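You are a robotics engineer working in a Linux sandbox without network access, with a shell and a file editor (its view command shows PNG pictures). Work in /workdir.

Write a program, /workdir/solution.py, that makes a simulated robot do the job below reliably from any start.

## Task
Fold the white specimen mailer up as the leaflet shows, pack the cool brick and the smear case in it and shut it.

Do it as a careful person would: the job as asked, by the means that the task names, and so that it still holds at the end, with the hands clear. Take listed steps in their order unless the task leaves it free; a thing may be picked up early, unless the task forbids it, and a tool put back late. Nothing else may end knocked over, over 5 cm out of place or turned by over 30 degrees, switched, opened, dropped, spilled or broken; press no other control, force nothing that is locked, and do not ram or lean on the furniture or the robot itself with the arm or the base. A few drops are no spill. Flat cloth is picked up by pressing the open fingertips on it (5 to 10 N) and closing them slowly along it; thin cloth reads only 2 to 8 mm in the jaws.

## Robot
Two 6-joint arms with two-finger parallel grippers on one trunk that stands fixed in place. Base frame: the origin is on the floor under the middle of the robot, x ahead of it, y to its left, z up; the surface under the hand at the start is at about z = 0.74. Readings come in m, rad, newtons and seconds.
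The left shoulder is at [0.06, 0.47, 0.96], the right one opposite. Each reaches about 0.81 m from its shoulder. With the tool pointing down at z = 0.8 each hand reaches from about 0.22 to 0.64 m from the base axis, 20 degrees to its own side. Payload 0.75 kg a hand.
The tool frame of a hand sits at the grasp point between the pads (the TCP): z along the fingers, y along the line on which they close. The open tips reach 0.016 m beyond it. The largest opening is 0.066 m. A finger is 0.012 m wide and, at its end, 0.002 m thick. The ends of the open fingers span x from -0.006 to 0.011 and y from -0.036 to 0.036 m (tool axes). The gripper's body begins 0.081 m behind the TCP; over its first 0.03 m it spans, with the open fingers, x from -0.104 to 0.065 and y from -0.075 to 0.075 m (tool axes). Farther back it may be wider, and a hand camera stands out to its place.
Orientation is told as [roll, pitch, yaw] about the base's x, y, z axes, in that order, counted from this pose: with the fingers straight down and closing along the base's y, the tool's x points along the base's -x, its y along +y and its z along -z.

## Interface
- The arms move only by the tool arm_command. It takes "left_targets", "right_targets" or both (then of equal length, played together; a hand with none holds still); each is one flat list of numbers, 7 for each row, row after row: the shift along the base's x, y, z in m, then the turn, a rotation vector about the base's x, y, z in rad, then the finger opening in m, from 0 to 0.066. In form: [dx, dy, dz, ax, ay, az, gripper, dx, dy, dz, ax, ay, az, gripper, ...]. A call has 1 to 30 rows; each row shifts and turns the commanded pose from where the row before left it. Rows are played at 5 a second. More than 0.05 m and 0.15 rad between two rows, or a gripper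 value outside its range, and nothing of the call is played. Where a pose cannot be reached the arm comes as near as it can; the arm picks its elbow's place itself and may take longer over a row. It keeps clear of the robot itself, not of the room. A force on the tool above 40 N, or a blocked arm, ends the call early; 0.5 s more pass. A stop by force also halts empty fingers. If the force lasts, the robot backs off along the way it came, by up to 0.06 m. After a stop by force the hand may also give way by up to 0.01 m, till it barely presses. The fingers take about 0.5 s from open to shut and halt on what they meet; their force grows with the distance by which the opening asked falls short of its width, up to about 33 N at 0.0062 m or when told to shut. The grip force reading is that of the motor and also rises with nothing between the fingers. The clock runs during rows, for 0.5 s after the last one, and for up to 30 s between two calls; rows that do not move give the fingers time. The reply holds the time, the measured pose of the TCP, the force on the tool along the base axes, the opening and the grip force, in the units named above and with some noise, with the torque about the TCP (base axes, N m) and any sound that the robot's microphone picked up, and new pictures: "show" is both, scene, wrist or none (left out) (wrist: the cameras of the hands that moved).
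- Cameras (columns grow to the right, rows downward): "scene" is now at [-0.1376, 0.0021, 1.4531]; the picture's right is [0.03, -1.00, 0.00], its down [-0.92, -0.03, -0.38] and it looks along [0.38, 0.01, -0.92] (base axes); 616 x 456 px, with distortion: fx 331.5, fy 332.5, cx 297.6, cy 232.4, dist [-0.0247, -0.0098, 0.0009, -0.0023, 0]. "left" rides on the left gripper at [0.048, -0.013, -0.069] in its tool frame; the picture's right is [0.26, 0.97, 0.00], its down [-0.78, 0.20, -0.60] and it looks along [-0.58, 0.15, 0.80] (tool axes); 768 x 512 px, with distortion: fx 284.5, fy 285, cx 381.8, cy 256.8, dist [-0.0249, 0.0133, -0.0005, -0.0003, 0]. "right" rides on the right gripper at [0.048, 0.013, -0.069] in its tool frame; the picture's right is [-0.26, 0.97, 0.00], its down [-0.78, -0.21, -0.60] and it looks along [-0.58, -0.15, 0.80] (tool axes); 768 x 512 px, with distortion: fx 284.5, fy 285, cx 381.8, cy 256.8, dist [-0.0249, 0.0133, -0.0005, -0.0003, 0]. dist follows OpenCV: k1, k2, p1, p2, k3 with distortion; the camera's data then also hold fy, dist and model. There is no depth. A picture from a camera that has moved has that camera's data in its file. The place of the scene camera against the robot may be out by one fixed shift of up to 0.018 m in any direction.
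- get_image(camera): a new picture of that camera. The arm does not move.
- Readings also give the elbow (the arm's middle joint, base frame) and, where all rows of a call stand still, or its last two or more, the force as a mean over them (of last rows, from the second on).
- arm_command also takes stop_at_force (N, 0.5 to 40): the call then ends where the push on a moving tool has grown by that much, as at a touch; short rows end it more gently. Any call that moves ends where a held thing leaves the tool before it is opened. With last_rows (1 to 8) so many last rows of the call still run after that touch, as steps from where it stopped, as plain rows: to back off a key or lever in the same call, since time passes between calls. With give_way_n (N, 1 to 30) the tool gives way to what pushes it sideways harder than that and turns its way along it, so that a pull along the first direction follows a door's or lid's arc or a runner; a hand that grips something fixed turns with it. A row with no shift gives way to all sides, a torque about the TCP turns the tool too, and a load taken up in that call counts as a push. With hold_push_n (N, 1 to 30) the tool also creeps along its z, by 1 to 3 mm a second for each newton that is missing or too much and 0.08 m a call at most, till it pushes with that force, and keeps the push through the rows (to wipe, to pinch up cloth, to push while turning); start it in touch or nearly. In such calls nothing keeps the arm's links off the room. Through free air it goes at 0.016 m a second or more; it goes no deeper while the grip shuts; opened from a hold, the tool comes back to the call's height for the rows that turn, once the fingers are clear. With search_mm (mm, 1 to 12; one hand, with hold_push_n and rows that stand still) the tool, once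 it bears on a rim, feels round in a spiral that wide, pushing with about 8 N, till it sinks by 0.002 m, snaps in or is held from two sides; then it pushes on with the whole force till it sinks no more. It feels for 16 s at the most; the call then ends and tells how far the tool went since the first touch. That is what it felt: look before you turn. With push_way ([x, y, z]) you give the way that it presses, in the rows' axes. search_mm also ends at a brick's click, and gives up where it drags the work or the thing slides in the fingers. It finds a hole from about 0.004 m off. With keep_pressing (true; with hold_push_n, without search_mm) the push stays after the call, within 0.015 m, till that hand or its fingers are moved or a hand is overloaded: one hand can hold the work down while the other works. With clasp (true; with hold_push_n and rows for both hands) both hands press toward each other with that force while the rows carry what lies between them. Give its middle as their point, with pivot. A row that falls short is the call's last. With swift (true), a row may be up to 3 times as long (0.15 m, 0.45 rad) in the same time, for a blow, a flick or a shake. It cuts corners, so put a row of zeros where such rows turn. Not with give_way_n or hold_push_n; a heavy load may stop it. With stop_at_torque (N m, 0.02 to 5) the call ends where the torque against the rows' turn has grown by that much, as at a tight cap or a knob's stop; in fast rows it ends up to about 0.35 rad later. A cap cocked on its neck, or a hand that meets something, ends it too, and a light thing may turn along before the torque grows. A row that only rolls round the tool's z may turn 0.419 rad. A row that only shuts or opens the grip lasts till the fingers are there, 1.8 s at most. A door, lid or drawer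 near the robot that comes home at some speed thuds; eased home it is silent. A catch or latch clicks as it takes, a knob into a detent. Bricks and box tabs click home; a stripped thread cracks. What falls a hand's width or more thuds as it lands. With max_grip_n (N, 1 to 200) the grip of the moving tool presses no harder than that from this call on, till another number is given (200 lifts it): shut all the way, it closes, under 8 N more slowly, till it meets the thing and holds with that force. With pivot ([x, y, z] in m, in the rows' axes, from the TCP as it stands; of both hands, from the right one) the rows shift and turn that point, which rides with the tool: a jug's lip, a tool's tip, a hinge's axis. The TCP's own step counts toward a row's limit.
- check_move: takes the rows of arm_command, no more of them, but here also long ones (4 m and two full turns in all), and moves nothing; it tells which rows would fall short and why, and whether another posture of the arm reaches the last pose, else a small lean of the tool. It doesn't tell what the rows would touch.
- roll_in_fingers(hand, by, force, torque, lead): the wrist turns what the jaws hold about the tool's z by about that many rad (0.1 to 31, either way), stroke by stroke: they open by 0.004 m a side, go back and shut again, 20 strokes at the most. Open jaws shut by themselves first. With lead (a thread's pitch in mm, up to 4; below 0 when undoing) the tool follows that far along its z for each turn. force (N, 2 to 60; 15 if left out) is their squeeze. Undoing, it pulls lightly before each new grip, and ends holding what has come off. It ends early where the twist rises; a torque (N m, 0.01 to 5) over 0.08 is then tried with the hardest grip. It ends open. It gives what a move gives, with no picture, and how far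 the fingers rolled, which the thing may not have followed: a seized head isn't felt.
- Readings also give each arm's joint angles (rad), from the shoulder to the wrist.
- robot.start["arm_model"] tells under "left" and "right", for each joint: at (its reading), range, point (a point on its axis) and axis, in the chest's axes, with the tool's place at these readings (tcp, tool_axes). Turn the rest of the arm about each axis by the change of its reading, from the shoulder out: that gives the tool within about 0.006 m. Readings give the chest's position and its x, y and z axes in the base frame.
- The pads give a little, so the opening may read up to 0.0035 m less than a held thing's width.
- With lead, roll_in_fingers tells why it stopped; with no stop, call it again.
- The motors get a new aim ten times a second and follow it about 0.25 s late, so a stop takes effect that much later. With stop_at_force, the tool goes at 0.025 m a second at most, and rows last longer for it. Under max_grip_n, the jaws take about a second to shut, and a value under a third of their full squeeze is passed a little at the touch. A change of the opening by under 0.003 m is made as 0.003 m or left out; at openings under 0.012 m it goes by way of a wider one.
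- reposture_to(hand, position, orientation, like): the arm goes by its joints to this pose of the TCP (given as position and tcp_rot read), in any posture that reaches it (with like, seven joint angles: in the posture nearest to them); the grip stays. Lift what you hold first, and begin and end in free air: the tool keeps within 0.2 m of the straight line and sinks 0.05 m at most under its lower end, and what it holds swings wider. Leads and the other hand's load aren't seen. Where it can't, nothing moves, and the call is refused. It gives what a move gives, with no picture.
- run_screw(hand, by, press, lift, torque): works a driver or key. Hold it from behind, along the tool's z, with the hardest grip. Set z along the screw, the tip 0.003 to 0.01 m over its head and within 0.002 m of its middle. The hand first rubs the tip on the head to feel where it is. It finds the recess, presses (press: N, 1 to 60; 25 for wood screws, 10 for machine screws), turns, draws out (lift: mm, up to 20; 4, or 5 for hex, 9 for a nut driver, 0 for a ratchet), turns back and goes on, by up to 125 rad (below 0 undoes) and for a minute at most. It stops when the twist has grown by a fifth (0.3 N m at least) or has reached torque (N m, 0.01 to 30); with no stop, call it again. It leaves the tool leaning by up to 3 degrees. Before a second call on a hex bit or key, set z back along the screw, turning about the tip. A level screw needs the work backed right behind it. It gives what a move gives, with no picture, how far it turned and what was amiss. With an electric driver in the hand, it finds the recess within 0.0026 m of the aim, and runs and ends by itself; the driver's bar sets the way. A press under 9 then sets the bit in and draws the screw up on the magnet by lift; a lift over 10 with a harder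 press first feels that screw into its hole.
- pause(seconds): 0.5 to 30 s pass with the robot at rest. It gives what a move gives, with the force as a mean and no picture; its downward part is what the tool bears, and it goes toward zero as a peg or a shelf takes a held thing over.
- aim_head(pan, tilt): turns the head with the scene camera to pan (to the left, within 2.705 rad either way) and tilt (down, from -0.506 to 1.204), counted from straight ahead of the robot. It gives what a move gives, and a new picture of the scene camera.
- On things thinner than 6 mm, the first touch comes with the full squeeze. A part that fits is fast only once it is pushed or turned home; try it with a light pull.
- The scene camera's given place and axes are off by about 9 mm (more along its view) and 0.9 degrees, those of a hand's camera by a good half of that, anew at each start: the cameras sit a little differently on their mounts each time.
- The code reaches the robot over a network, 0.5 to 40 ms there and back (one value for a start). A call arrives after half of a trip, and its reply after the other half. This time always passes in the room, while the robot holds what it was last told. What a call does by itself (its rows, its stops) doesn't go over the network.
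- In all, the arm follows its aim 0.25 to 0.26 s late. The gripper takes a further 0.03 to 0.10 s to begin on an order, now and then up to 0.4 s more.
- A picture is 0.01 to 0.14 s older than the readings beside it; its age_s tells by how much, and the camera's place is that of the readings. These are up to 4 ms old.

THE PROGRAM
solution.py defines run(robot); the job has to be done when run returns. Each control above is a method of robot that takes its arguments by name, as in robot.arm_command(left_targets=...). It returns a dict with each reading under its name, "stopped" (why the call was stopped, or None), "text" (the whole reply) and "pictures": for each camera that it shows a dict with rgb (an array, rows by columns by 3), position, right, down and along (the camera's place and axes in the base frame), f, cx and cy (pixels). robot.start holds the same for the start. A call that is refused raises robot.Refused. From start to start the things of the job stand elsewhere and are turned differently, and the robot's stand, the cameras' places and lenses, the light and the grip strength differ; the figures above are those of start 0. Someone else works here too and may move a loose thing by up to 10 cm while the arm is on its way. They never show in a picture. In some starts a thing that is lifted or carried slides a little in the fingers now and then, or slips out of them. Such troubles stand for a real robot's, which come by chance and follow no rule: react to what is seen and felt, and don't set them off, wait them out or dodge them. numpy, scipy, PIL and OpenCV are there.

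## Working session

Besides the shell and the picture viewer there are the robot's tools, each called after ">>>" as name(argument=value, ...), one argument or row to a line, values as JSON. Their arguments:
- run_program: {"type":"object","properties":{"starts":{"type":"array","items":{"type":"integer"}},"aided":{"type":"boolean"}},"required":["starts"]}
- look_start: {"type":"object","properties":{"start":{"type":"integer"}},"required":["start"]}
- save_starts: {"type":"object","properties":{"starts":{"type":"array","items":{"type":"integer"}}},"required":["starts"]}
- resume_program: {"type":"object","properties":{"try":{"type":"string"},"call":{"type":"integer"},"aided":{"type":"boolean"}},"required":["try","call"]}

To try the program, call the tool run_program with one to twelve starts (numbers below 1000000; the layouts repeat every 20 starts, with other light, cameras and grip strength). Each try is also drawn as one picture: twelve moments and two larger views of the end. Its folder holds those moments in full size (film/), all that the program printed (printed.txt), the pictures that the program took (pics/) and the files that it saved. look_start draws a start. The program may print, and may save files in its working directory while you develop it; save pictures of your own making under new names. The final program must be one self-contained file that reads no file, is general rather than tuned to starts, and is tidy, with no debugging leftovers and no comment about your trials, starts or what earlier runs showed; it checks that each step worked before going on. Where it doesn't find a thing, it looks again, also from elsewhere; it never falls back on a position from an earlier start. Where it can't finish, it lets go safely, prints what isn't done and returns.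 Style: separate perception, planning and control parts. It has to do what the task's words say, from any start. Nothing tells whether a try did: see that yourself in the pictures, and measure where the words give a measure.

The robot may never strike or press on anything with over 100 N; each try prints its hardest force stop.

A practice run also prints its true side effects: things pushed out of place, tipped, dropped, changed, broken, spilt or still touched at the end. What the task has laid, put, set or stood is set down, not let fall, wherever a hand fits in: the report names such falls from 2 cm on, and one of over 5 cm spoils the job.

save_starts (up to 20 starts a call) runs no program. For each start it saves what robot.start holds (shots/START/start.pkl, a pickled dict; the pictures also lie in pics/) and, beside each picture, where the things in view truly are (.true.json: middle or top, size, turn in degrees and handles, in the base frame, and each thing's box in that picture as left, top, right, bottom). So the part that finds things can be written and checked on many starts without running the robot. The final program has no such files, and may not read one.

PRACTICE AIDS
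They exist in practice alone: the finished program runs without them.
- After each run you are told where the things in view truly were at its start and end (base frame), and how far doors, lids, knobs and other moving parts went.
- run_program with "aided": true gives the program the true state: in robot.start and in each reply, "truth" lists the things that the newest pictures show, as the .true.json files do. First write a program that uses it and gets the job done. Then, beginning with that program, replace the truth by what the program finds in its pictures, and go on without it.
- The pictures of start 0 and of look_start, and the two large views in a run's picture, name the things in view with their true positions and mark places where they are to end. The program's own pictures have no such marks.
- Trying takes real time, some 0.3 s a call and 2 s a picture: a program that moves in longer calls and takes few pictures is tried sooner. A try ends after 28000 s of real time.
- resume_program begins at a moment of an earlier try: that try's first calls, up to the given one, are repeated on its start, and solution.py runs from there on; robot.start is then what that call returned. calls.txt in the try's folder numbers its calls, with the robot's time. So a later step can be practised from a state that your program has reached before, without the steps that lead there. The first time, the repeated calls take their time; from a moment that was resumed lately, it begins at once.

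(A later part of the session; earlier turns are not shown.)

```bash
cd /workdir && cat src/d_plan.py src/e_job.py
```

```text
# ======================================================================================
# Planning
# ======================================================================================

def rpy_pose(position, roll, pitch, yaw):
    return Pose(position, rot_z(yaw) @ rot_y(pitch) @ rot_x(roll) @ FINGERS_DOWN)


def parked(hand):
    return rpy_pose((0.30, 0.40 * SIDE[hand], 1.0), 0, 0, 0)


def attitude(lean_u, lean_v, yaw):
    """Fingers down, turned by `yaw`, with the wrist leaning toward u and v; all in degrees.

    At no yaw the fingers close along v and the camera is on the robot's side.
    """
    return rot_vec(np.radians([-lean_v, lean_u, 0])) @ rot_z(np.radians(yaw)) @ FINGERS_DOWN


def lowest_corner(R, opening=0.0, outward=None):
    """The lowest corner of the fingertips (tool frame); of one pad only if the way `outward` to it is given."""
    sides = (1, -1) if outward is None else (np.sign(R[:, 1] @ outward),)
    across = opening / 2 + (TIP_THICKNESS if outward is None else 0)
    corners = np.array([(x, s * across, TIP[2]) for x in TIP_EDGES for s in sides])
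    return corners[np.argmin(corners @ R[2])]


def placed(point, R, contact=TIP):
    """The tool pose that has `contact` (tool frame) at `point`."""
    return Pose(np.asarray(point, float) - R @ contact, R)


def survey_poses(hand, blank):
    """Hand poses from which the camera sees the blank, in postures that differ in every joint."""
    s = SIDE[hand]
    shift = np.clip(s * blank.p[1], -0.02, 0.12)
    spots = [(0.30, 0.10, 0.93, 0, 0, 0.5), (0.33, 0.08, 0.92, -0.6, 0, 0), (0.30, 0.08, 0.84, -0.15, -0.3, -0.3),
             (0.36, 0.24, 0.87, -0.55, 0, -1.57), (0.33, 0.15, 0.96, 0.1, 0.2, -1.57),
             (0.44, 0.17, 0.90, -0.2, 0.3, -2.1), (0.42, 0.11, 0.92, -0.35, 0, -2.8)]
    return [rpy_pose((x, s * (y + shift), z), s * roll, pitch, s * yaw) for x, y, z, roll, pitch, yaw in spots]


def touching(point, R, opening=0.0):
    """The tool pose with the middle of the fingertips over `point` and their lowest corner at its height."""
    pose = placed(point, R)
    return pose.shifted((0, 0, point[2] - (pose @ lowest_corner(R, opening))[2]))


# ---- keeping clear ----

PLATFORM_FRONT, PLATFORM_TOP = 0.201, 0.848
LEAFLET_FOOT, LEAFLET_LEAN, LEAFLET_TOP = 0.60, np.radians(29), 1.02
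FOREARM_RADIUS = 0.045


class Solid:
    """A convex part of the hand, spanned by boxes that are given as ranges of x, y and z in mm."""

    def __init__(self, *boxes):
        corners = mm(*[(a, b, c) for x, y, z in boxes for a in x for b in y for c in z])
        hull = ConvexHull(corners)
        self.planes = np.unique(hull.equations.round(7), axis=0)
        edges = {tuple(sorted(face[[k, k - 1]])) for face in hull.simplices for k in range(3)}
        skin = np.vstack([np.linspace(corners[a], corners[b], int(np.linalg.norm(corners[a] - corners[b]) / 0.025) + 2)
                          for a, b in edges])
        self.skin = np.unique(skin.round(4), axis=0)

    def distances(self, points):
        return (points @ self.planes[:, :3].T + self.planes[:, 3]).max(1)

    def last_exit(self, points, way):
        """How far the points must go that way till the last of them has left the solid."""
        rate = self.planes[:, :3] @ way + 1e-9
        crossing = -(points @ self.planes[:, :3].T + self.planes[:, 3]) / rate
        entry, leaving = crossing[:, rate < 0].max(1), crossing[:, rate > 0].min(1)
        return leaving[entry < leaving].max(initial=0.0)


@lru_cache(None)
def hand_solids(hand, opening_mm):
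    half, lens = opening_mm / 2, -13 * SIDE[hand]
    sections = (((-2, 9), 2, 16.5), ((-17, 17), 20, -20), ((-24, 25), 30, -40), ((-25, 25), 40, -81))
    fingers = [Solid(*[(x, (s * half, s * (half + thick)), (z,)) for x, thick, z in sections]) for s in (1, -1)]
    return fingers + [Solid(((-35, 22), (-75, 75), (-81, -120))),
                      Solid(((-120, -57), (-21, 21), (-87, -135)), ((-30,), (-21, 21), (-100, -135))),
                      Solid(((36, 65), (lens - 16, lens + 16), (-62, -110)), ((20,), (lens - 16, lens + 16), (-81, -110))),
                      Solid(((-38, 38), (-38, 38), (-120, -235)))]


def hand_skin(hand, tool, opening):
    return tool @ np.vstack([solid.skin for solid in hand_solids(hand, round(opening / MM))])


def against(angles, name, spot, R, opening=0.0, finger=None):
    """The tool pose with a fingertip at `spot` (u, v in mm) of a panel's outer face, backed off till it only touches.

    All is in the mailer's frame. With an open hand, `finger` points from its middle to the finger that touches.
    """
    panel = panel_poses(angles)[name]
    outward = -panel.R[:, 2]
    sides = (1, -1) if finger is None else (int(np.sign(R[:, 1] @ finger)),)
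    tips = np.array([(x, s * (opening / 2 + y), TIP[2]) for x in TIP_EDGES for s in sides for y in (0, TIP_THICKNESS)])
    pose = placed(panel @ mm(*spot, 0), R, tips.mean(0))
    points = pose.inverse() @ (panel @ (panel_points(name) * (1, 1, 0)))
    fingers = hand_solids("left", round(opening / MM))
    depths = [fingers[(1 - s) // 2].last_exit(points, -R.T @ outward) for s in sides]
    return pose.shifted(max(*depths, ((tips.mean(0) - tips) @ R.T @ outward).max()) * outward)


def under_edge(angles, name, spot, R, opening, finger, depth=0.0):
    """The tool pose with one pad on the lower rim of a panel at `spot`, `depth` from the pad's tip."""
    return placed(panel_poses(angles)[name] @ mm(*spot, 0), R, lowest_corner(R, opening, finger) - (0, 0, depth))


def wing_pinch(back, lid, twist=0, wing=0, front=0, depth=30, ramp=0, opening=CARD):
    """The right hand's pose round the lid's right wing, with the mailer tipped over its front crease by `front`."""
    poses = panel_poses({"back": back, "lid": lid, "right wing": wing, "front": front})
    pad = np.array([TIP[0], -opening / 2, TIP[2] - depth * MM])
    pose = poses["front"].inverse() @ poses["right wing"] @ placed(mm(178, -136.6, 0), attitude(0, ramp - 90, 0), pad)
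    return pose @ Pose(R=rot_z(np.radians(twist)))


def front_push(angle, lean, opening):
    """The right hand's pose with its near pad on the outside of the front wall."""
    wall, R = panel_poses({"front": angle})["front"], rot_y(np.radians(lean)) @ attitude(0, -12, 90)
    corner = lowest_corner(R, opening, (-1, 0, 0))
    pose, side = placed(wall @ mm(-101, 40, 0), R, corner), np.sign(corner[1])
    overlap = side * (pose.inverse() @ (wall @ mm(-114.7, 40, 0)))[1] - opening / 2
    return pose.shifted(max(overlap, 0) * side * R[:, 1])


def flap_angles(side, outer, top, inner):
    return {f"{side} outer": outer, f"{side} top": top, f"{side} inner": inner}


def between(knots, parts):
    """The rows of a table with evenly spaced rows put in."""
    knots = np.array(knots, float)
    return np.vstack([knots[:1]] + [np.linspace(a, b, parts + 1)[1:] for a, b in zip(knots, knots[1:])])


class Room:
    """What a hand must keep clear of: the furniture, the given points, and the other hand."""

    def __init__(self, hand, points, other_joints, other_opening):
        self.hand = hand
        other = hand_skin(OTHER[hand], forward(OTHER[hand], other_joints), other_opening)
        self.points = np.vstack([points, other])
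        self.margins = np.r_[np.full(len(points), CARD / 2), np.full(len(other), 12 * MM)]

    def gap(self, q, opening):
        tool, joints, _ = arm_chain(self.hand, q)
        x, _, z = hand_skin(self.hand, tool, opening).T
        leaflet = (LEAFLET_FOOT - x) * np.cos(LEAFLET_LEAN) + (z - TABLE_Z) * np.sin(LEAFLET_LEAN)
        gaps = [z.min() - TABLE_Z, np.maximum(x - PLATFORM_FRONT, z - PLATFORM_TOP).min(),
                np.maximum(leaflet, z - LEAFLET_TOP).min()]
        elbow, forearm = joints[2], joints[3] - joints[2]
        along = np.clip((self.points - elbow) @ forearm / FOREARM ** 2, 0, 1)
        gaps.append(np.linalg.norm(self.points - elbow - along[:, None] * forearm, axis=1).min() - FOREARM_RADIUS)
        local = tool.inverse() @ self.points
        near = np.linalg.norm(local - (0, 0, -0.1), axis=1) < 0.19
        if near.any():
            gaps += [(solid.distances(local[near]) - self.margins[near]).min()
                     for solid in hand_solids(self.hand, round(opening / MM))]
        return min(gaps)


def joint_line(start, end):
    """Joint angles from `start` (left out) to `end`, one row apart."""
    count = 1 + int(np.max(np.abs(end - start) / (0.05, 0.06, 0.08, 0.12, 0.1, 0.12)))
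    return list(np.linspace(start, end, count + 1)[1:])


def plan_transit(room, start, end, opening):
    """The shortest of several joint paths from `start` to `end` that keeps well clear of everything."""
    hand = room.hand

    def escapes(q):
        pose = forward(hand, q)
        shifts = [(0, 0, rise) for rise in (0.04, 0.09, 0.16)]
        shifts += [-back * pose.R[:, 2] for back in (0.05, 0.11)]
        shifts += [(-back, SIDE[hand] * out, rise) for back in (0, 0.05) for out, rise in ((0.08, 0.08), (0.15, 0.14))]
        found = [inverse(hand, pose.shifted(shift)) for shift in shifts]
        return [[]] + [[via] for via in found if via is not None and joint_margin(via) > 0.08 and via[4] > 0.2]

    ends = [(forward(hand, q).p, room.gap(q, opening)) for q in (start, end)]
    known = {}

    def spare(a, b):
        """By how much the line from a to b has more room than is asked for; less is asked near the path's ends."""
        key = a.tobytes() + b.tobytes()
        if key not in known:
            known[key] = 0.0
            for q in joint_line(a, b):
                place = forward(hand, q).p
                asked = min([18 * MM] + [gap - 3 * MM + 0.15 * np.linalg.norm(place - p) for p, gap in ends])
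                known[key] = min(known[key], room.gap(q, opening) - asked)
                if known[key] < -12 * MM:
                    break
        return known[key]

    aside = inverse(hand, parked(hand))
    routes = [[start, *out, *middle, *back, end] for out in escapes(start) for back in escapes(end) for middle in ([], [aside])]
    routes.sort(key=lambda route: sum(len(joint_line(a, b)) + 2 for a, b in zip(route, route[1:])))
    best, most = None, -12 * MM
    for route in routes:
        least = 0.0
        for a, b in zip(route, route[1:]):
            least = min(least, spare(a, b))
            if least <= most:
                break
        if least > most:
            best, most = route, least
        if most >= 0:
            break
    if best is None:
        raise Unfinished(f"no free way for the {hand} hand")
    return [start] + [q for a, b in zip(best, best[1:]) for q in joint_line(a, b)]


# ======================================================================================
# The job
# ======================================================================================

PRYING_PLACE = (0.305, 0.02, np.radians(-15))
FOLDING_PLACE = (0.41, 0.0, 0.0)


class Workbench:
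    """The rig together with what is known of the things on the table, and the basic moves."""

    def __init__(self, rig):
        self.rig = rig
        self.mailer = None
        self.items = [Item("cool brick", mm(100, 52, 16)), Item("smear case", mm(84, 40, 16))]

    def room(self, hand):
        things = [thing for thing in [self.mailer, *self.items] if thing is not None and thing.pose is not None]
        points = np.vstack([np.zeros((0, 3))] + [thing.points() for thing in things])
        other = OTHER[hand]
        return Room(hand, points, self.rig.joints(other), self.rig.arms[other].width)

    def move(self, hand, pose, opening=None):
        """Takes a hand through free air to a pose."""
        arm = self.rig.arms[hand]
        opening = arm.grip if opening is None else opening
        end = inverse(hand, pose)
        if end is None or joint_margin(end) < 0.04:
            raise Unfinished(f"the {hand} hand cannot reach {np.round(pose.p, 3)}")
        path = plan_transit(self.room(hand), self.rig.joints(hand), end, max(opening, arm.width))
        if not self.rig.swing(hand, path, opening):
            raise Unfinished(f"the {hand} hand was stopped on its way")

    def lead(self, hand, poses, step_mm, pushes=None, openings=None, free=False):
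        """Leads one hand through poses given in the mailer's frame, as are the pushes."""
        frame = self.mailer.pose
        return self.rig.follow({hand: [frame @ pose for pose in poses]}, None if openings is None else {hand: openings},
                               step_mm * MM, free, None if pushes is None else {hand: np.array(pushes) @ frame.R.T})

    def wait(self, seconds):
        self.rig.take(self.rig.robot.pause(seconds=seconds))

    def slide(self, hand, *shifts, opening=None):
        """Shifts a hand in straight lines through free air, each shift counted from where it is now."""
        start = self.rig.goal(hand)
        self.rig.follow({hand: [start.shifted(shift) for shift in shifts]},
                        None if opening is None else {hand: opening}, step=12 * MM, free=True)

    def land(self, poses, force):
        """Sets fingertips down from just above and presses with them."""
        self.rig.follow({hand: [pose.shifted(mm(0, 0, 5))] for hand, pose in poses.items()}, step=6 * MM, free=True)
        self.rig.follow({hand: [pose] * 3 for hand, pose in poses.items()}, step=2 * MM,
                        pushes={hand: [(0, 0, -1), (0, 0, -force / 2), (0, 0, -force)] for hand in poses})

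    def hold(self, hand, u, v, R, opening=0.0, force=14):
        """Holds the mailer down at a point of a panel that lies flat."""
        pose = touching(mm(u, v, CARD / MM), R, opening)
        self.move(hand, (self.mailer.pose @ pose).shifted(mm(0, 0, 25)), opening)
        self.land({hand: self.mailer.pose @ pose}, force)

    def brace(self, hand, push, force=14):
        """What a holding hand must push with to stay put against the other's push: its arm is soft sideways."""
        sideways = unit(np.cross((0, 0, 1), self.rig.goal(hand).p - shoulder(hand)))
        return -0.45 * (push @ sideways) * sideways + (0, 0, -force)

    def lift_off(self, *hands):
        start = {hand: self.rig.tool(hand) for hand in hands}
        self.rig.follow({hand: [self.rig.goal(hand), start[hand].shifted(mm(0, 0, 4)), start[hand].shifted(mm(0, 0, 25))]
                         for hand in hands}, step=10 * MM, free=True)

    # ---- loose things ----

    def grasp_pose(self, hand, pose, near_yaw, lean=(0, 0)):
        """The hand over an item at `pose`, closing across it, turned as near to `near_yaw` (degrees) as can be."""
        yaw = near_yaw + (np.degrees(yaw_of(pose)) - near_yaw + 90) % 180 - 90
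        return touching(np.array([*pose.p[:2], pose.p[2] + 4 * MM]), attitude(*lean, yaw), OPEN)

    def pick(self, hand, item, near_yaw):
        rig = self.rig
        self.move(hand, self.grasp_pose(hand, item.pose, near_yaw).shifted(mm(0, 0, 70)), OPEN)
        self.find(item, hand)
        grasp = self.grasp_pose(hand, item.pose, near_yaw)
        rig.follow({hand: [grasp.shifted(mm(0, 0, 25))]}, step=12 * MM, free=True)
        rig.follow({hand: [grasp]}, step=5 * MM, free=True)
        rig.grip({hand: 0.0}, rows=2, max_grip_n=14)
        held, item.pose = rig.tool(hand).inverse() @ item.pose, None
        self.slide(hand, mm(0, 0, 60))
        return held

    def put(self, hand, item, held, pose):
        rig = self.rig
        goal = pose @ held.inverse()
        self.move(hand, goal.shifted(mm(0, 0, 50)))
        rig.follow({hand: [goal.shifted(mm(0, 0, 6))]}, step=10 * MM, free=True)
        rig.follow({hand: [goal]}, step=2 * MM)
        rig.grip({hand: OPEN}, rows=3, max_grip_n=200)
        item.pose = pose
        self.slide(hand, mm(0, 0, 50))

    def set_aside(self, item):
        hand = "left" if item.pose.p[1] > 0 else "right"
        held = self.pick(hand, item, 0)
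        turn = np.round(yaw_of(self.rig.tool(hand) @ held) / np.pi) * np.pi
        self.put(hand, item, held, table_pose(0.36, 0.47 * SIDE[hand], turn))

    # ---- the mailer ----

    def drag(self, place):
        """Drags the mailer to a place with a fingertip of each hand on its side flaps."""
        rig = self.rig
        spots = {hand: touching(mm(30, 125 * s, CARD / MM), attitude(8, 15 * s, 90 * s)) for hand, s in SIDE.items()}
        for _ in range(4):
            start, goal = self.mailer.pose, table_pose(*place, self.mailer.pose.p[2])
            distance, turn = start.gap(goal)
            if distance < 8 * MM and turn < 0.05:
                return
            for hand in HANDS:
                self.move(hand, (start @ spots[hand]).shifted(mm(0, 0, 25)), 0.0)
            self.land({hand: start @ spots[hand] for hand in HANDS}, 7)
            pull = {hand: 3 * unit((goal @ spots[hand]).p - (start @ spots[hand]).p) for hand in HANDS}
            rig.follow({hand: [start.toward(goal, share) @ spots[hand] for share in (0.02, 0.33, 0.66, 1, 1)] for hand in HANDS},
                       step=5 * MM, pushes={hand: [pull[hand] + (0, 0, -7)] * 4 + [(0, 0, -4)] for hand in HANDS})
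            self.lift_off(*HANDS)
            self.mailer.pose = goal
            self.measure()
```

```bash
cd /workdir && cat src/f_fold.py dev/lib.py dev/dry.py solution.py
```

```text
class Job(Workbench):
    """The steps of the leaflet."""

    def note(self, *args):
        pass

    def survey(self):
        """Finds the flat blank and uses it to calibrate the arms and the cameras."""
        rig = self.rig
        for hand in HANDS:
            self.move(hand, parked(hand))
        rig.take(rig.robot.aim_head(pan=0.0, tilt=0.95))
        view = rig.look("scene")
        middle = table_pose(0.35, 0, 0)
        _, du, dv, turn, _ = match_blank(view, middle, 0.3, np.radians(np.arange(-60, 61, 4)))
        blank = middle @ table_pose(du, dv, turn, 0)
        sightings = [Sighting(view, blank)]
        for hand in HANDS:
            for pose in survey_poses(hand, blank):
                self.move(hand, pose, OPEN)
                rig.grip({hand: OPEN}, rows=2)
                sightings.append(Sighting(rig.look(hand), blank))
            self.move(hand, parked(hand))
        blank, strain = rig.calibration.solve([s for s in sightings if s.good], blank)
        self.mailer = Mailer(blank)
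        for arm in rig.arms.values():
            arm.restart()

    # ---- front and back walls ----

    def pry_lid(self):
        """Buckles the lid up by pushing on the rim of its right wing, so that the wing stays off the table."""
        rig = self.rig
        R, spot, outward = attitude(8, -22, 70), mm(211, -108, 0), rot_z(-0.34)[:, 0]
        corner = lowest_corner(R, OPEN, (1, 0, 0))

        def rim(back):
            return panel_poses({"back": back, "lid": min(0.8 * back, 10 + 0.2 * back)})["lid"] @ spot

        def push(back):
            return 10 * unit(mm(56.5, -40, 0) - rim(back))

        beside = placed(spot + 6 * MM * outward, R, corner)
        self.move("right", self.mailer.pose @ beside.shifted(mm(0, 0, 30)), OPEN)
        self.hold("left", -8, 10, attitude(-5, 22, 90))
        frame, holder = self.mailer.pose, rig.goal("left")
        self.land({"right": frame @ beside}, 3)
        rig.follow({"right": [frame @ placed(spot, R, corner)] * 2, "left": [holder]}, step=2 * MM,
                   pushes={"right": frame.R @ push(0) + (0, 0, -3), "left": self.brace("left", frame.R @ push(0))})
        arc = (3, 6, 10, 15, 20)
        self.lead("right", [placed(rim(back), R, corner) for back in arc], 5, [push(back) for back in arc])
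        self.note("pried")
        top = rig.goal("right")
        rig.follow({"right": [top.shifted(frame.R @ shift) for shift in mm((0, 0, 0), (22, -8, 0), (25, -45, 0))],
                    "left": [holder]}, step=6 * MM, pushes={"left": (0, 0, -14)}, free=["right"])
        self.mailer.angles.update(back=4, lid=3)

    def take_wing(self):
        """Scoops the raised wing up with the lower finger, pinches it and creases the back wall."""
        def tip(v, z):
            return placed(mm(178, v, z), attitude(0, -58, 0), mm(3.5, -33, 16.5))

        self.move("right", self.mailer.pose @ tip(-152, 25), OPEN)
        self.lead("right", [tip(-146, 8)], 8, free=True)
        self.lead("right", [tip(-143, 2.5)], 3, free=True)
        self.lead("right", [tip(-123, 2.5)], 4)
        scoop = [(5, 12, 5, 17, 25, 66), (12, 15, 8, 20, 15, 66), (20, 18, 10, 25, 8, 66), (26, 18, 10, 30, 0, 26),
                 (32, 16, 8, 30, 0, 8)]
        self.lead("right", [wing_pinch(back, lid, 0, wing, 0, depth, ramp, width * MM)
                            for back, lid, wing, depth, ramp, width in scoop], 5, openings=[row[-1] * MM for row in scoop])
        self.rig.grip({"right": 0.0})
        self.note("pinched")
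        self.lead("right", [wing_pinch(back, 6, twist) for back, twist in ((45, 10), (55, 25), (65, 30), (76, 30))], 6)
        self.wait(8)
        self.lead("right", [wing_pinch(60, 6, 10), wing_pinch(45, 6)], 6)
        self.mailer.angles.update(back=42, lid=6)
        self.lift_off("left")

    def carry(self, place):
        """Slides the mailer to a place by its pinched wing."""
        start, goal = self.mailer.pose, table_pose(*place, self.mailer.pose.p[2])
        pinch = wing_pinch(44, 6)
        raised = pinch.shifted(mm(0, 0, 2))
        self.rig.follow({"right": [start @ raised, goal @ raised, goal @ pinch]}, step=8 * MM)
        self.mailer.pose = goal

    def start_front(self):
        """Holds the front wall on the table and tips the rest of the mailer up, which creases that wall."""
        self.hold("left", -78, -20, attitude(-22, 10, -90))
        self.lead("right", [wing_pinch(44, 6, twist, front=front)
                            for front, twist in ((10, 5), (20, 5), (35, 10), (45, 10), (53, 12), (63, 12))], 8)
        self.note("tipped")
        self.wait(12)
        self.lead("right", [wing_pinch(44, 6, front=front) for front in (55, 45, 35)], 8)
        self.lift_off("left")
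        self.mailer.angles["front"] = 38
        self.move("left", rpy_pose((0.30, 0.30, 0.98), 0, 0, -1.2))
        self.lead("right", [wing_pinch(44, 6, front=front) for front in (25, 12, 0)], 8)
        self.mailer.angles.update(front=32, back=44)

    def press_home(self, hand, pose, push):
        """Presses till the hand has sunk to the pose, since card gives way slowly, and lets the crease take."""
        for harder in np.arange(1.0, 2.3, 0.12):
            self.lead(hand, [pose], 2, [harder * np.array(push)])
            self.wait(1.5)
            if self.rig.tool(hand).p[2] < (self.mailer.pose @ pose).p[2] + 1.5 * MM:
                break
        self.note("home", harder)
        self.lead(hand, [pose], 2, [0.6 * harder * np.array(push)])
        self.wait(8)
        self.note("held")

    def fold_back(self, deepest=150):
        """Presses the back wall far over with the upright lid, so that it springs back to square."""
        self.lead("right", [wing_pinch(70, 6, 5), wing_pinch(100, 6, 5), wing_pinch(120, 0, 20)], 7)
        knots = [(127, -16, 16, 12), (134, -35, 10, 9), (141, -50, 5, 7)]
        self.lead("right", [wing_pinch(*row[:3]) for row in knots], 3, [(0, 0, -row[3]) for row in knots])
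        self.press_home("right", wing_pinch(deepest, -50), (0, 0, -8))
        self.lead("right", [wing_pinch(*row) for row in ((135, -45), (115, -38), (92, -28))], 8)
        self.leave_wing()
        self.mailer.angles.update({"back": 89, "lid": -30, "left back ear": -20, "right back ear": -20})

    def leave_wing(self):
        self.rig.grip({"right": 0.05})
        self.slide("right", self.mailer.pose.R @ mm(0, -45, 0), self.mailer.pose.R @ mm(-30, -70, 40))

    def fold_front(self, deepest=150):
        """Pushes the front wall far over, so that it springs back to square."""
        start = self.mailer.angles["front"]
        first = front_push(start, -16, 0.056)
        self.move("right", self.mailer.pose @ first.shifted(mm(-8, 0, 25)), 0.056)
        self.lead("right", [first.shifted(mm(-8, 0, 0)), first.shifted(mm(-2, 0, 0))], 6, free=True)
        knots = [(angle, -18, 0.056, 4, angle) for angle in (36, 50, 65, 80, 95) if angle > start]
        knots += [(110, -22, 0.05, 4, 115), (125, -25, 0.04, 5, 135), (138, -28, 0.035, 8, 152)]
        self.lead("right", [front_push(*row[:3]) for row in knots], 5,
                  [force * rot_y(np.radians(way))[:, 2] for *_, force, way in knots], [row[2] for row in knots])
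        self.press_home("right", front_push(deepest, -28, 0.035), (2.6, 0, -9.7))
        self.lead("right", [front_push(*row, 0.035) for row in ((125, -25), (110, -22), (95, -20), (75, -20))], 10)
        self.slide("right", mm(0, 0, 40))
        self.mailer.angles.update({"front": 89, "left front ear": -20, "right front ear": -20})

    def square_walls(self):
        """Nudges both walls upright again: folding the ears in leaves them leaning out."""
        first = front_push(76, -12, 0.05)
        self.move("right", self.mailer.pose @ first.shifted(mm(-5, 0, 25)), 0.05)
        self.lead("right", [first.shifted(mm(-5, 0, 0))], 6, free=True)
        self.lead("right", [front_push(93, -12, 0.05)], 3, [(1.5, 0, 0)])
        self.note("front")
        self.lead("right", [first, first.shifted(mm(0, 0, 30))], 8, free=True)
        lid = self.mailer.angles["lid"]
        around = wing_pinch(self.mailer.angles["back"], lid, opening=0.0)
        self.move("right", self.mailer.pose @ around @ Pose(mm(0, 0, -50)), 0.05)
        self.lead("right", [around], 8, free=True)
        self.lead("right", [wing_pinch(92, lid + 12, opening=0.05)], 4)
        self.note("back")
        self.lead("right", [wing_pinch(90, lid, opening=0.0)], 8, free=True)
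        self.leave_wing()
        self.mailer.angles.update(front=89, back=89)

    # ---- ears ----

    EAR_SWEEPS = {
        "back": ((78, 139), [(-38, 12, 54, 90), (-10, 3, 48, 90), (25, -6, 42, 90), (50, -14, 26, 85), (75, -24, 12, 80), (100, -31, 5, 85),
                             (130, -33, 3, 90), (156, -33, 3, 90)]),
        "front": ((-80, 140), [(-38, 2, 45, 90), (30, 0, 45, 90), (70, 0, 38, 90), (100, 0, 22, 90), (130, 0, 8, 90),
                               (156, 0, 3, 90)]),
    }

    def fold_ear(self, hand, wall):
        """Sweeps an ear far in with a fingertip, so that it springs back to square."""
        s, ear = SIDE[hand], f"{hand} {wall} ear"
        (u, v), knots = self.EAR_SWEEPS[wall]

        def touch(angle, lean_u, lean_v, yaw):
            return against({**self.mailer.angles, ear: angle}, ear, (u, s * v), attitude(lean_u, s * lean_v, -s * yaw))

        path = [touch(*row) for row in between(knots, 3)]
        self.move(hand, self.mailer.pose @ path[0] @ Pose(mm(0, 0, -40)), 0.0)
        self.lead(hand, path[:1], 8, free=True)
        self.lead(hand, path[1:], 5)
        self.wait(10)
        self.note(ear)
        back = touch(110, *knots[-1][1:])
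        self.lead(hand, [touch(135, *knots[-1][1:]), back, back @ Pose(mm(0, 0, -50))], 10, free=True)
        self.mailer.angles[ear] = 90

    # ---- side walls ----

    def pry_flap(self, hand):
        """Buckles a side flap up by pushing on its end, so that the end stays off the table."""
        s, inner = SIDE[hand], f"{hand} inner"
        out, R = np.array([0, s, 0.0]), attitude(0, 18 * s, 0)

        def rim(outer, rest):
            return under_edge(flap_angles(hand, outer, rest / 2, rest / 2), inner, (0, s * 220.4), R, 0.04, out)

        def push(outer, rest):
            return 7 * unit(s * mm(0, 98, 0) - rim(outer, rest) @ lowest_corner(R, 0.04, out))

        beside = self.mailer.pose @ rim(0, 0).shifted(mm(0, 7 * s, 1))
        self.move(hand, beside.shifted(mm(0, 0, 20)), 0.04)
        self.land({hand: beside}, 2)
        self.lead(hand, [rim(0, 0).shifted(mm(0, 0, 1))] * 3, 2, [(0, -6 * s, -2)])
        arc = ((2, 3), (4, 9), (6, 16), (5, 24), (3, 32), (1, 40), (0, 48))
        self.lead(hand, [rim(*row) for row in arc], 3, [push(*row) for row in arc])
        self.wait(3)
        self.note("pried")
        self.lead(hand, [rim(*arc[-1]), rim(*arc[-1]).shifted(0.03 * out)], 6, free=True)
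        self.mailer.angles.update(flap_angles(hand, 0, 14, 3))

    def raise_flap(self, hand):
        """Slips a finger under the flap's end and lifts the outer wall up against the ears."""
        s, inner = SIDE[hand], f"{hand} inner"
        out, R = np.array([0, s, 0.0]), attitude(0, 42 * s, 0)

        def tip(v, z):
            return placed(mm(0, s * v, z), R, lowest_corner(R, 0.04, out))

        def touch(*angles):
            return against(flap_angles(hand, *angles), inner, (-5, s * 208), R, 0.04, out)

        self.lead(hand, [tip(240, 25), tip(230, 8)], 8, free=True)
        self.lead(hand, [tip(228, 3)], 3, free=True)
        self.lead(hand, [tip(205, 3)], 3, [-2 * out])
        self.lead(hand, [touch(*row) for row in ((5, 18, 6), (20, 20, 8), (40, 21, 9), (55, 21, 9), (70, 21, 9), (85, 21, 9),
                                                 (90, 26, 12), (90, 36, 15))], 7)
        self.note("up")
        self.wait(5)
        self.lead(hand, [touch(*row) for row in ((85, 24, 7), (60, 22, 5), (35, 18, 3))], 12, free=True)
        self.slide(hand, -0.03 * self.rig.goal(hand).R[:, 2])
        self.mailer.angles.update(flap_angles(hand, 48, 24, 6))

    def roll_flap(self, hand):
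        """Rolls the inner wall over with one finger while the other backs the outer wall, and squeezes it home."""
        s, inner = SIDE[hand], f"{hand} inner"
        inward, lean_u = np.array([0, -s, 0.0]), -18

        def touch(outer, top, bend, lean):
            return against(flap_angles(hand, outer, top, bend), inner, (-12, s * 208), attitude(lean_u, s * lean, 0), 0.056, inward)

        def straddle(top, bend, lean):
            R, point = attitude(lean_u, s * lean, 0), panel_poses(flap_angles(hand, 90, top, bend))[inner] @ mm(-12, s * 208, 0)
            opening = max((100.6 * MM - s * point[1]) / np.cos(np.radians(lean)), 0.008)
            return placed(point, R, lowest_corner(R, opening, inward)), opening

        path = [touch(*row) for row in ((35, 18, 3, 15), (60, 24, 8, 15), (88, 25, 9, 15), (90, 38, 15, 15), (90, 55, 15, 15),
                                        (90, 70, 15, 10))]
        self.move(hand, self.mailer.pose @ path[0].shifted(mm(0, 0, 25)), 0.056)
        self.lead(hand, path[:1], 8, free=True)
        self.lead(hand, path[1:], 6)
        self.note("over")
        for part in (((80, 20, 8),), ((90, 30, 5),), ((90, 45, 3),), ((90, 60, 0),), ((90, 75, 0), (90, 88, 0))):
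            poses, openings = zip(*[straddle(*row) for row in part])
            self.lead(hand, poses, 3, openings=openings)
            self.note(part[-1])
        self.rig.grip({hand: 0.0})
        self.note("shut")
        self.rig.grip({hand: 0.03})
        self.slide(hand, mm(0, 0, 70))
        self.note("open")
import glob,pickle,json
for _f in sorted(glob.glob('/workdir/src/[a-y]_*.py')): exec(compile(open(_f).read(),_f,'exec'))
np.set_printoptions(precision=2,suppress=True,linewidth=200)
def mkview(cam,r,pic=None):
    pic=pic or r['pictures'][cam]
    if cam=='scene': return View(cam,pic)
    tool=Pose(r[cam+'_position'],Rotation.from_euler('xyz',r[cam+'_tcp_rot']).as_matrix()@FINGERS_DOWN)
    qm=np.array(r[cam+'_joint angles'])[[0,1,3,4,5,6]]; q=inverse(cam,tool,qm)
    if q is None or abs(q-qm).max()>0.01: q=qm
    return View(cam,pic,q,tool)
NAMES={'front wall':'front','back wall':'back','tuck flap':'tuck','lid':'lid'}
for _s in HANDS:
    for a,b in (('front ear','front ear'),('back ear','back ear'),('lid wing','wing'),('outer wall','outer'),('wall top','top'),('inner wall','inner')): NAMES[f'{_s} {a}']=f'{_s} {b}'
def truth(reply):
    ang={};other={}
    for t in reply.get('truth',[]):
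        n=t['name'].replace('white specimen mailer','').strip()
        if 'now' in t: ang[NAMES[n]]=t['now']
        else: other[n or 'box']=t
    return ang,other
def short(n): return ''.join(w[0] for w in n.split()).upper() if ' ' in n else n
LAST={}
def tell(rig,tag=''):
    ang,o=truth(rig.reply); b=o.get('box',{})
    extra=[l for l in rig.reply['text'].split('\n') if not l.startswith(('time_s','left_','right_','chest','head')) and 'joints allow' not in l]
    print(f"#{rig.robot.n} {tag}",' '.join(f'{short(k)}={v:.1f}' for k,v in sorted(ang.items()) if abs(v-LAST.get(k,0))>0.7),f'n{len(ang)}',[round(x*1000) for x in b.get('centre',[])],b.get('yaw'),b.get('tilt') or '',*extra); LAST.update({k:v for k,v in ang.items() if abs(v-LAST.get(k,0))>0.7})
class Counter:
    def __init__(s,r,n=0): s._r=r; s.n=n; s.start=r.start; s.Refused=r.Refused
    def __getattr__(s,k):
        f=getattr(s._r,k)
        def g(**kw): s.n+=1; return f(**kw)
        return g
def save(rig,name,**kw):
    r=rig.robot; rig.robot=None; rep=rig.reply; rig.reply=None
    d=dict(arms={h:dict(vars(a),aim=(a.aim.p,a.aim.R),reading=None) for h,a in rig.arms.items()},cal=rig.calibration.values,n=r.n,kw={k:(('Pose',v.p,v.R) if isinstance(v,Pose) else v) for k,v in kw.items()})
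    pickle.dump(d,open(name+'.pkl','wb')); rig.robot=r; rig.reply=rep; print('saved',name,'at call',r.n)
def load(robot,path):
    d=pickle.load(open(path,'rb')); rig=Rig(Counter(robot,d['n'])); rig.calibration.values=d['cal']
    for h,a in rig.arms.items():
        v=d['arms'][h]; a.aim=Pose(*v['aim']); a.grip=v['grip']; a.sense=v['sense']
    return rig,{k:(Pose(*v[1:]) if isinstance(v,tuple) and v[0]=='Pose' else v) for k,v in d['kw'].items()}
def tip(rig,h,box,c=TIP): return (box.inverse()@rig.tool(h)@c)*1000
def M(*a): return np.array(a,float)*MM
def snap(rig,name,cams=('scene',)):
    ims=[]
    for c in cams:
        v=rig.look(c); im=v.raw[...,::-1]
        if c=='scene': im=cv2.resize(im[60:330,130:490],None,fx=512/270,fy=512/270,interpolation=cv2.INTER_CUBIC)
        else: im=im[::-1,::-1]
        ims.append(im)
    cv2.imwrite(f'v_{rig.robot.n:03d}_{name}.jpg',np.hstack(ims))
import copy
SNAP={}; NOTES={}
def _plain(v):
    if isinstance(v,Pose): return ('Pose',v.p.copy(),v.R.copy())
    if isinstance(v,dict): return {k:_plain(x) for k,x in v.items()}
    return copy.deepcopy(v)
def _rich(v):
    if isinstance(v,tuple) and len(v)==3 and isinstance(v[0],str) and v[0]=='Pose': return Pose(*v[1:])
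    if isinstance(v,dict): return {k:_rich(x) for k,x in v.items()}
    return v
def _snap(rig):
    if not hasattr(rig.robot,'n'): return
    SNAP[rig.robot.n]=_plain(dict(arms={h:dict(aim=a.aim,grip=a.grip,sense=a.sense,goal=a.goal,turning_point=a.turning_point,push=a.push) for h,a in rig.arms.items()},cal=rig.calibration.values,notes={k:(v() if callable(v) else v) for k,v in NOTES.items()}))
def _wrap(name):
    f=getattr(Rig,name)
    def g(self,*a,**k):
        _snap(self)
        try: return f(self,*a,**k)
        finally: _snap(self)
    setattr(Rig,name,g)
for _n in ('play','grip','look'): _wrap(_n)
import atexit; atexit.register(lambda: SNAP and pickle.dump(SNAP,open('states.pkl','wb')))
def resume(robot,run,call):
    S=pickle.load(open(glob.glob(f'/workdir/runs/{run:03d}_*/states.pkl')[0],'rb')); SNAP.update({k:v for k,v in S.items() if k<=call})
    d=_rich(S[max(k for k in S if k<=call)]); rig=Rig(Counter(robot,call)); rig.calibration.values=d['cal']
    for h,a in rig.arms.items(): vars(a).update(d['arms'][h])
    NOTES.update(d['notes']); return rig
def true_box(rig):
    """Box pose from truth (yaw from panel centres where there are some)."""
    ang,o=truth(rig.reply); b=o['box']; c=np.array(b['centre']); yaw=np.radians(b['yaw']+90)
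    return table_pose(c[0],c[1],yaw)
def ang(rig): return truth(rig.reply)[0]
def D(**k): return {n.replace('_',' '):v for n,v in k.items()}
def press(rig,h,pose,force,grip=None):
    g=None if grip is None else {h:grip}
    rig.follow({h:[pose.shifted((0,0,0.02))]},g,step=0.02,free=True)
    rig.follow({h:[pose.shifted((0,0,0.005))]},step=0.004,free=True)
    rig.follow({h:[pose]},step=0.002,pushes={h:(0,0,-1)})
    at=Pose((*pose.p[:2],rig.tool(h).p[2]),pose.R)
    rig.follow({h:[pose]*2},pushes={h:[(0,0,-force/2),(0,0,-force)]})
    return at
def tipdown(pt,R,w=0): 
    c=lowest_corner(R,w); P=placed(pt,R,TIP); return P.shifted((0,0,pt[2]-(P@c)[2]))
def look_truth(rig): rig.look('scene')
LOG=[]
_send=Rig.send
def _logged(self,rows,options):
    ok=_send(self,rows,options)
    r=self.reply
    LOG.append(dict(n=getattr(self.robot,'n',0),moved=list(rows),opt=options,ok=ok,t=r['time_s'],**{h:dict(aim=(a.aim.p,a.aim.R),q=a.joints.copy(),F=np.array(r.get(h+'_mean force',r[h+'_contact_force'])),T=np.array(r[h+'_torque']),sense=a.sense.copy()) for h,a in self.arms.items()}))
    return ok
Rig.send=_logged
atexit.register(lambda: LOG and pickle.dump(LOG,open('log.pkl','wb')))
def TB(rig,look=True):
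    """true box pose, refined from panel pivots"""
    if look: rig.look('scene')
    a,o=truth(rig.reply); b=o['box']; yaw=np.radians(b['yaw']+90); src=[(0,0)]; dst=[b['centre'][:2]]
    for t in rig.reply['truth']:
        n=NAMES.get(t['name'].replace('white specimen mailer','').strip())
        if n and PANELS[n].parent=='base': src.append(PANELS[n].pivot[:2]); dst.append(t['pivot'][:2])
    src=np.array(src,float); dst=np.array(dst)
    f=lambda x: np.r_[((src@rot_z(x[2])[:2,:2].T+x[:2]-dst)/0.0003).ravel(),(x[2]-yaw)/0.005]
    x=least_squares(f,[*b['centre'][:2],yaw]).x
    return table_pose(x[0]+0.0015,x[1],x[2],0.7404)
exec(open('/workdir/dev/clear.py').read())

def _base():
    return globals().get('Job',Workbench)
class Dev(_base()):
    """truth-fed job with shorthand; lengths mm, angles deg"""
    def __init__(s,rig):
        super().__init__(rig)
        s.mailer=Mailer(NOTES.get('B'),NOTES.get('A')); NOTES['B']=lambda:s.mailer.pose; NOTES['A']=lambda:s.mailer.angles
        for it in s.items: it.pose=NOTES.get(it.name); NOTES[it.name]=lambda it=it:it.pose
        s.keep=NOTES.get('keep',{}); NOTES['keep']=lambda:s.keep
    B=property(lambda s:s.mailer.pose)
    def measure(s,*creases,cams=()):
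        s.mailer.pose=TB(s.rig); s.mailer.angles.update(ang(s.rig))
        for c in cams: s.rig.look(c); s.mailer.angles.update(ang(s.rig))
        print('box',(s.B.p[:2]*1000).round(1),round(np.degrees(yaw_of(s.B)),1),*[f'{short(c)}={s.mailer.angles[c]:.0f}' for c in creases]); return s.B
    see=measure
    def find(s,item,cam='scene'):
        s.rig.look(cam); t=truth(s.rig.reply)[1][item.name]; item.pose=table_pose(*t['centre'][:2],np.radians(t['yaw']),t['foot_top_z'][0])
    def st(s,t,h=None,c=TIP): tell(s.rig,f"{t} "+(f"{tip(s.rig,h,s.B,c).round(1)} F{s.rig.arms[h].force.round(0)} w{s.rig.arms[h].width*1000:.1f}" if h else ''))
def pad_on(panel,point,edge,R,w,outward):
    c=lowest_corner(R,w,outward); s=np.sign(c[1]); T=placed(panel@point,R,c)
    over=s*(T.inverse()@(panel@edge))[1]-w/2
    return T.shifted(max(over,0)*s*R[:,1])
def leaning(lu,lv,yaw): return rot_y(np.radians(lu))@attitude(0,lv,yaw)
def _note(s,*a):
    h=getattr(s,'watch','right'); why=s.rig.reply.get('stopped') or ''; snd=[l for l in s.rig.reply['text'].split('\n') if 'sound' in l.lower() or 'heard' in l.lower()]
    cams=getattr(s,'cams',('scene',)); name=str(a[0]).replace(' ','')[:12]
    if getattr(s,'snaps',False): snap(s.rig,name,cams)
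    else:
        for c in cams: s.rig.look(c)
    s.st(' '.join(map(str,a))+' '+why[:30]+' '.join(snd),h)
Dev.note=_note
"""dry run of solution.py on a kinematic stand-in: python3 dev/dry.py"""
import os,sys,time; os.makedirs('/tmp/dry',exist_ok=True); os.chdir('/tmp/dry')
G={'__name__':'dry'}; exec(compile(open(sys.argv[1] if len(sys.argv)>1 else '/workdir/solution.py').read(),'solution.py','exec'),G); globals().update({k:v for k,v in G.items() if k!='__name__'})
class Mock:
    class Refused(Exception): pass
    def __init__(s): s.pose={h:parked(h) for h in HANDS}; s.w={h:OPEN for h in HANDS}; s.q={h:None for h in HANDS}; s.t=0; s.start=s.reply()
    def reply(s,**k):
        r=dict(time_s=s.t,stopped=None,text='',truth=[],pictures={},**k)
        for h in HANDS:
            q=inverse(h,s.pose[h],s.q[h]); s.q[h]=q
            r.update({h+'_position':s.pose[h].p,h+'_tcp_rot':Rotation.from_matrix(s.pose[h].R@FINGERS_DOWN).as_euler('xyz'),h+'_joint angles':np.insert(q,2,0),h+'_width':max(s.w[h],0.002),h+'_contact_force':np.zeros(3),h+'_torque':np.zeros(3),h+'_grip_force':0})
        return r
    def arm_command(s,**k):
        for h in HANDS:
            for row in np.reshape(k.get(h+'_targets',[]),(-1,7)):
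                assert np.linalg.norm(row[:3])<=0.05 and np.linalg.norm(row[3:6])<=0.15
                s.pose[h]=Pose(s.pose[h].p+row[:3],rot_vec(row[3:6])@s.pose[h].R); s.w[h]=row[6]; s.q[h]=inverse(h,s.pose[h],s.q[h])
        s.t+=1; return s.reply()
    def pause(s,**k): return s.reply()
    def aim_head(s,**k): return s.reply()
m=Mock()
Arm.SAG=Arm.DRAG=Arm.DRAG_BY_LOAD=np.zeros(6); Arm.STIFFNESS=np.full(6,1e9)
def adopt(rig):
    for h,a in rig.arms.items():
        m.pose[h]=a.aim; m.w[h]=a.grip; m.q[h]=None
    rig.take(m.reply())
    for a in rig.arms.values(): a.restart()
_res,_load=G['resume'],G['load']
def resume2(*a): rig=_res(*a); adopt(rig); return rig
def load2(*a): rig,k=_load(*a); adopt(rig); return rig,k
G['resume'],G['load']=resume2,load2
G['snap']=G['tell']=lambda *a,**k:None
def meas(s,*a,**k):
    if s.mailer.pose is None: s.mailer.pose=table_pose(0.3375,0.004,0.04,0.7404)
    return s.mailer.pose
Dev.measure=Dev.see=meas; Dev.st=lambda *a,**k:None
def find(s,it,cam=None):
    if it.pose is None: it.pose={'cool brick':table_pose(0.305,0.377,np.radians(-115)),'smear case':table_pose(0.434,-0.285,np.radians(118))}[it.name]
Dev.find=find; Rig.look=lambda s,c:None
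_play=Rig.play
def play(s,paths,grips=None,*a,**k):
    import traceback
    where=[f'{f.name}:{f.lineno}' for f in traceback.extract_stack() if ('solution' in f.filename or 'job' in f.filename or '/f_' in f.filename or '/g_' in f.filename) and f.name!='lead'][-2:]; names=' '.join(where)
    for h,p in paths.items():
        g=np.broadcast_to((grips or {}).get(h,s.arms[h].grip),len(p)); q=np.array(p); msg=[]
        if q[:,4].min()<0.22: msg.append(f'pitch {q[:,4].min():.2f}')
        if min(map(joint_margin,q))<0.1: msg.append(f'margin {min(map(joint_margin,q)):.2f} {q[np.argmin(list(map(joint_margin,q)))]}')
        far=max(np.linalg.norm(forward(h,x)@(0,0,-0.2)-shoulder(h)) for x in q)
        if far>0.585: msg.append(f'reach {far:.3f}')
        o=OTHER[h]; og=[]
        for i,(x,w) in enumerate(zip(q,g)):
            T=forward(h,x); S=T@np.vstack([b.skin for b in hand_solids(h,round(w*1000))[2:]]); A=hand_skin(h,T,w)
            oq=paths[o][min(i,len(paths[o])-1)] if o in paths else s.joints(o); L=forward(o,oq).inverse()@A
            og.append((S[:,2].min()-0.74,np.maximum(A[:,0]-PLATFORM_FRONT,A[:,2]-PLATFORM_TOP).min(),((LEAFLET_FOOT-A[:,0])*0.87+(A[:,2]-0.74)*0.48).min(),min(b.distances(L).min() for b in hand_solids(o,round(s.arms[o].grip*1000)))-0.012))
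        for n,v in zip(('table','platform','leaflet','hand'),np.min(og,0)):
            if v<0.007: msg.append(f'{n} {v*1000:.0f}')
        N=G['NOTES']
        if callable(N.get('B')) and N['B']() is not None:
            cl=box_cloud(N['A']()); Bi=N['B']().inverse(); W={}
            for x,w in list(zip(q,g))[::2]+[(q[-1],g[-1])]:
                for kk,v in gaps(h,Bi@forward(h,x),w*1000,cl,0.4).items():
                    if "/" in kk and kk.split("/")[1] not in ("table","platform") and (kk[0]!="f" or kk.split('/')[1] in ('lid','tuck','RW','LW') and 'wing' not in names and 'lid' not in names and 'back' not in names and 'square' not in names): W[kk]=min(W.get(kk,99),v)
            msg+=[f'{k}={v:.0f}' for k,v in W.items() if v<5]
        if msg: print('  !',where,h,*msg)
    return _play(s,paths,grips,*a,**k)
Rig.play=play
_sp=Rig.solve_path
def sp(s,hand,poses):
    try: return _sp(s,hand,poses)
    except Unfinished:
        q=s.joints(hand); print("  from",q)
        for p in poses[::max(1,len(poses)//6)]+poses[-1:]:
            q=inverse(hand,p,q); print("    ",p.p.round(3),q)
        raise
Rig.solve_path=sp
t=time.time(); G['run'](m); print('dry ok',m.t,'calls',round(time.time()-t,1),'s')
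exec(open('/workdir/dev/lib.py').read())
def run(robot):
    rig=resume(robot,58,255); d=Dev(rig)
    hand='right'; s=SIDE[hand]; other=OTHER[hand]; d.watch=hand; d.snaps=True; d.cams=(hand,)
    d.lift_off('left'); d.move('left',parked('left')); d.see(cams=('right',)); d.mailer.angles.update(flap_angles('right',90,70,109))
    for k,(v,z) in enumerate(((-20,40),)):
        d.move(hand,d.B@placed(M(0,v,z),attitude(0,-10,-90)),OPEN); d.note('look')
    T=touching(M(0,-92,63),attitude(0,0,90))
    d.move(hand,d.B@T.shifted(M(0,0,25)),0.0); d.land({hand:d.B@T},5); d.note(5)
    for F in (10,16,24):
        d.lead(hand,[T],2,[(0,0,-F)]); print(rig.reply['text'][:0],[k for k in rig.reply if 'sound' in k or 'hear' in k]); d.wait(3); d.note(F)
    d.lift_off(hand); d.note('off'); d.wait(10); d.note('later')
    d.move(hand,d.B@placed(M(0,-20,40),attitude(0,-10,-90)),OPEN); d.note('look')
    d.move(hand,parked(hand))
```

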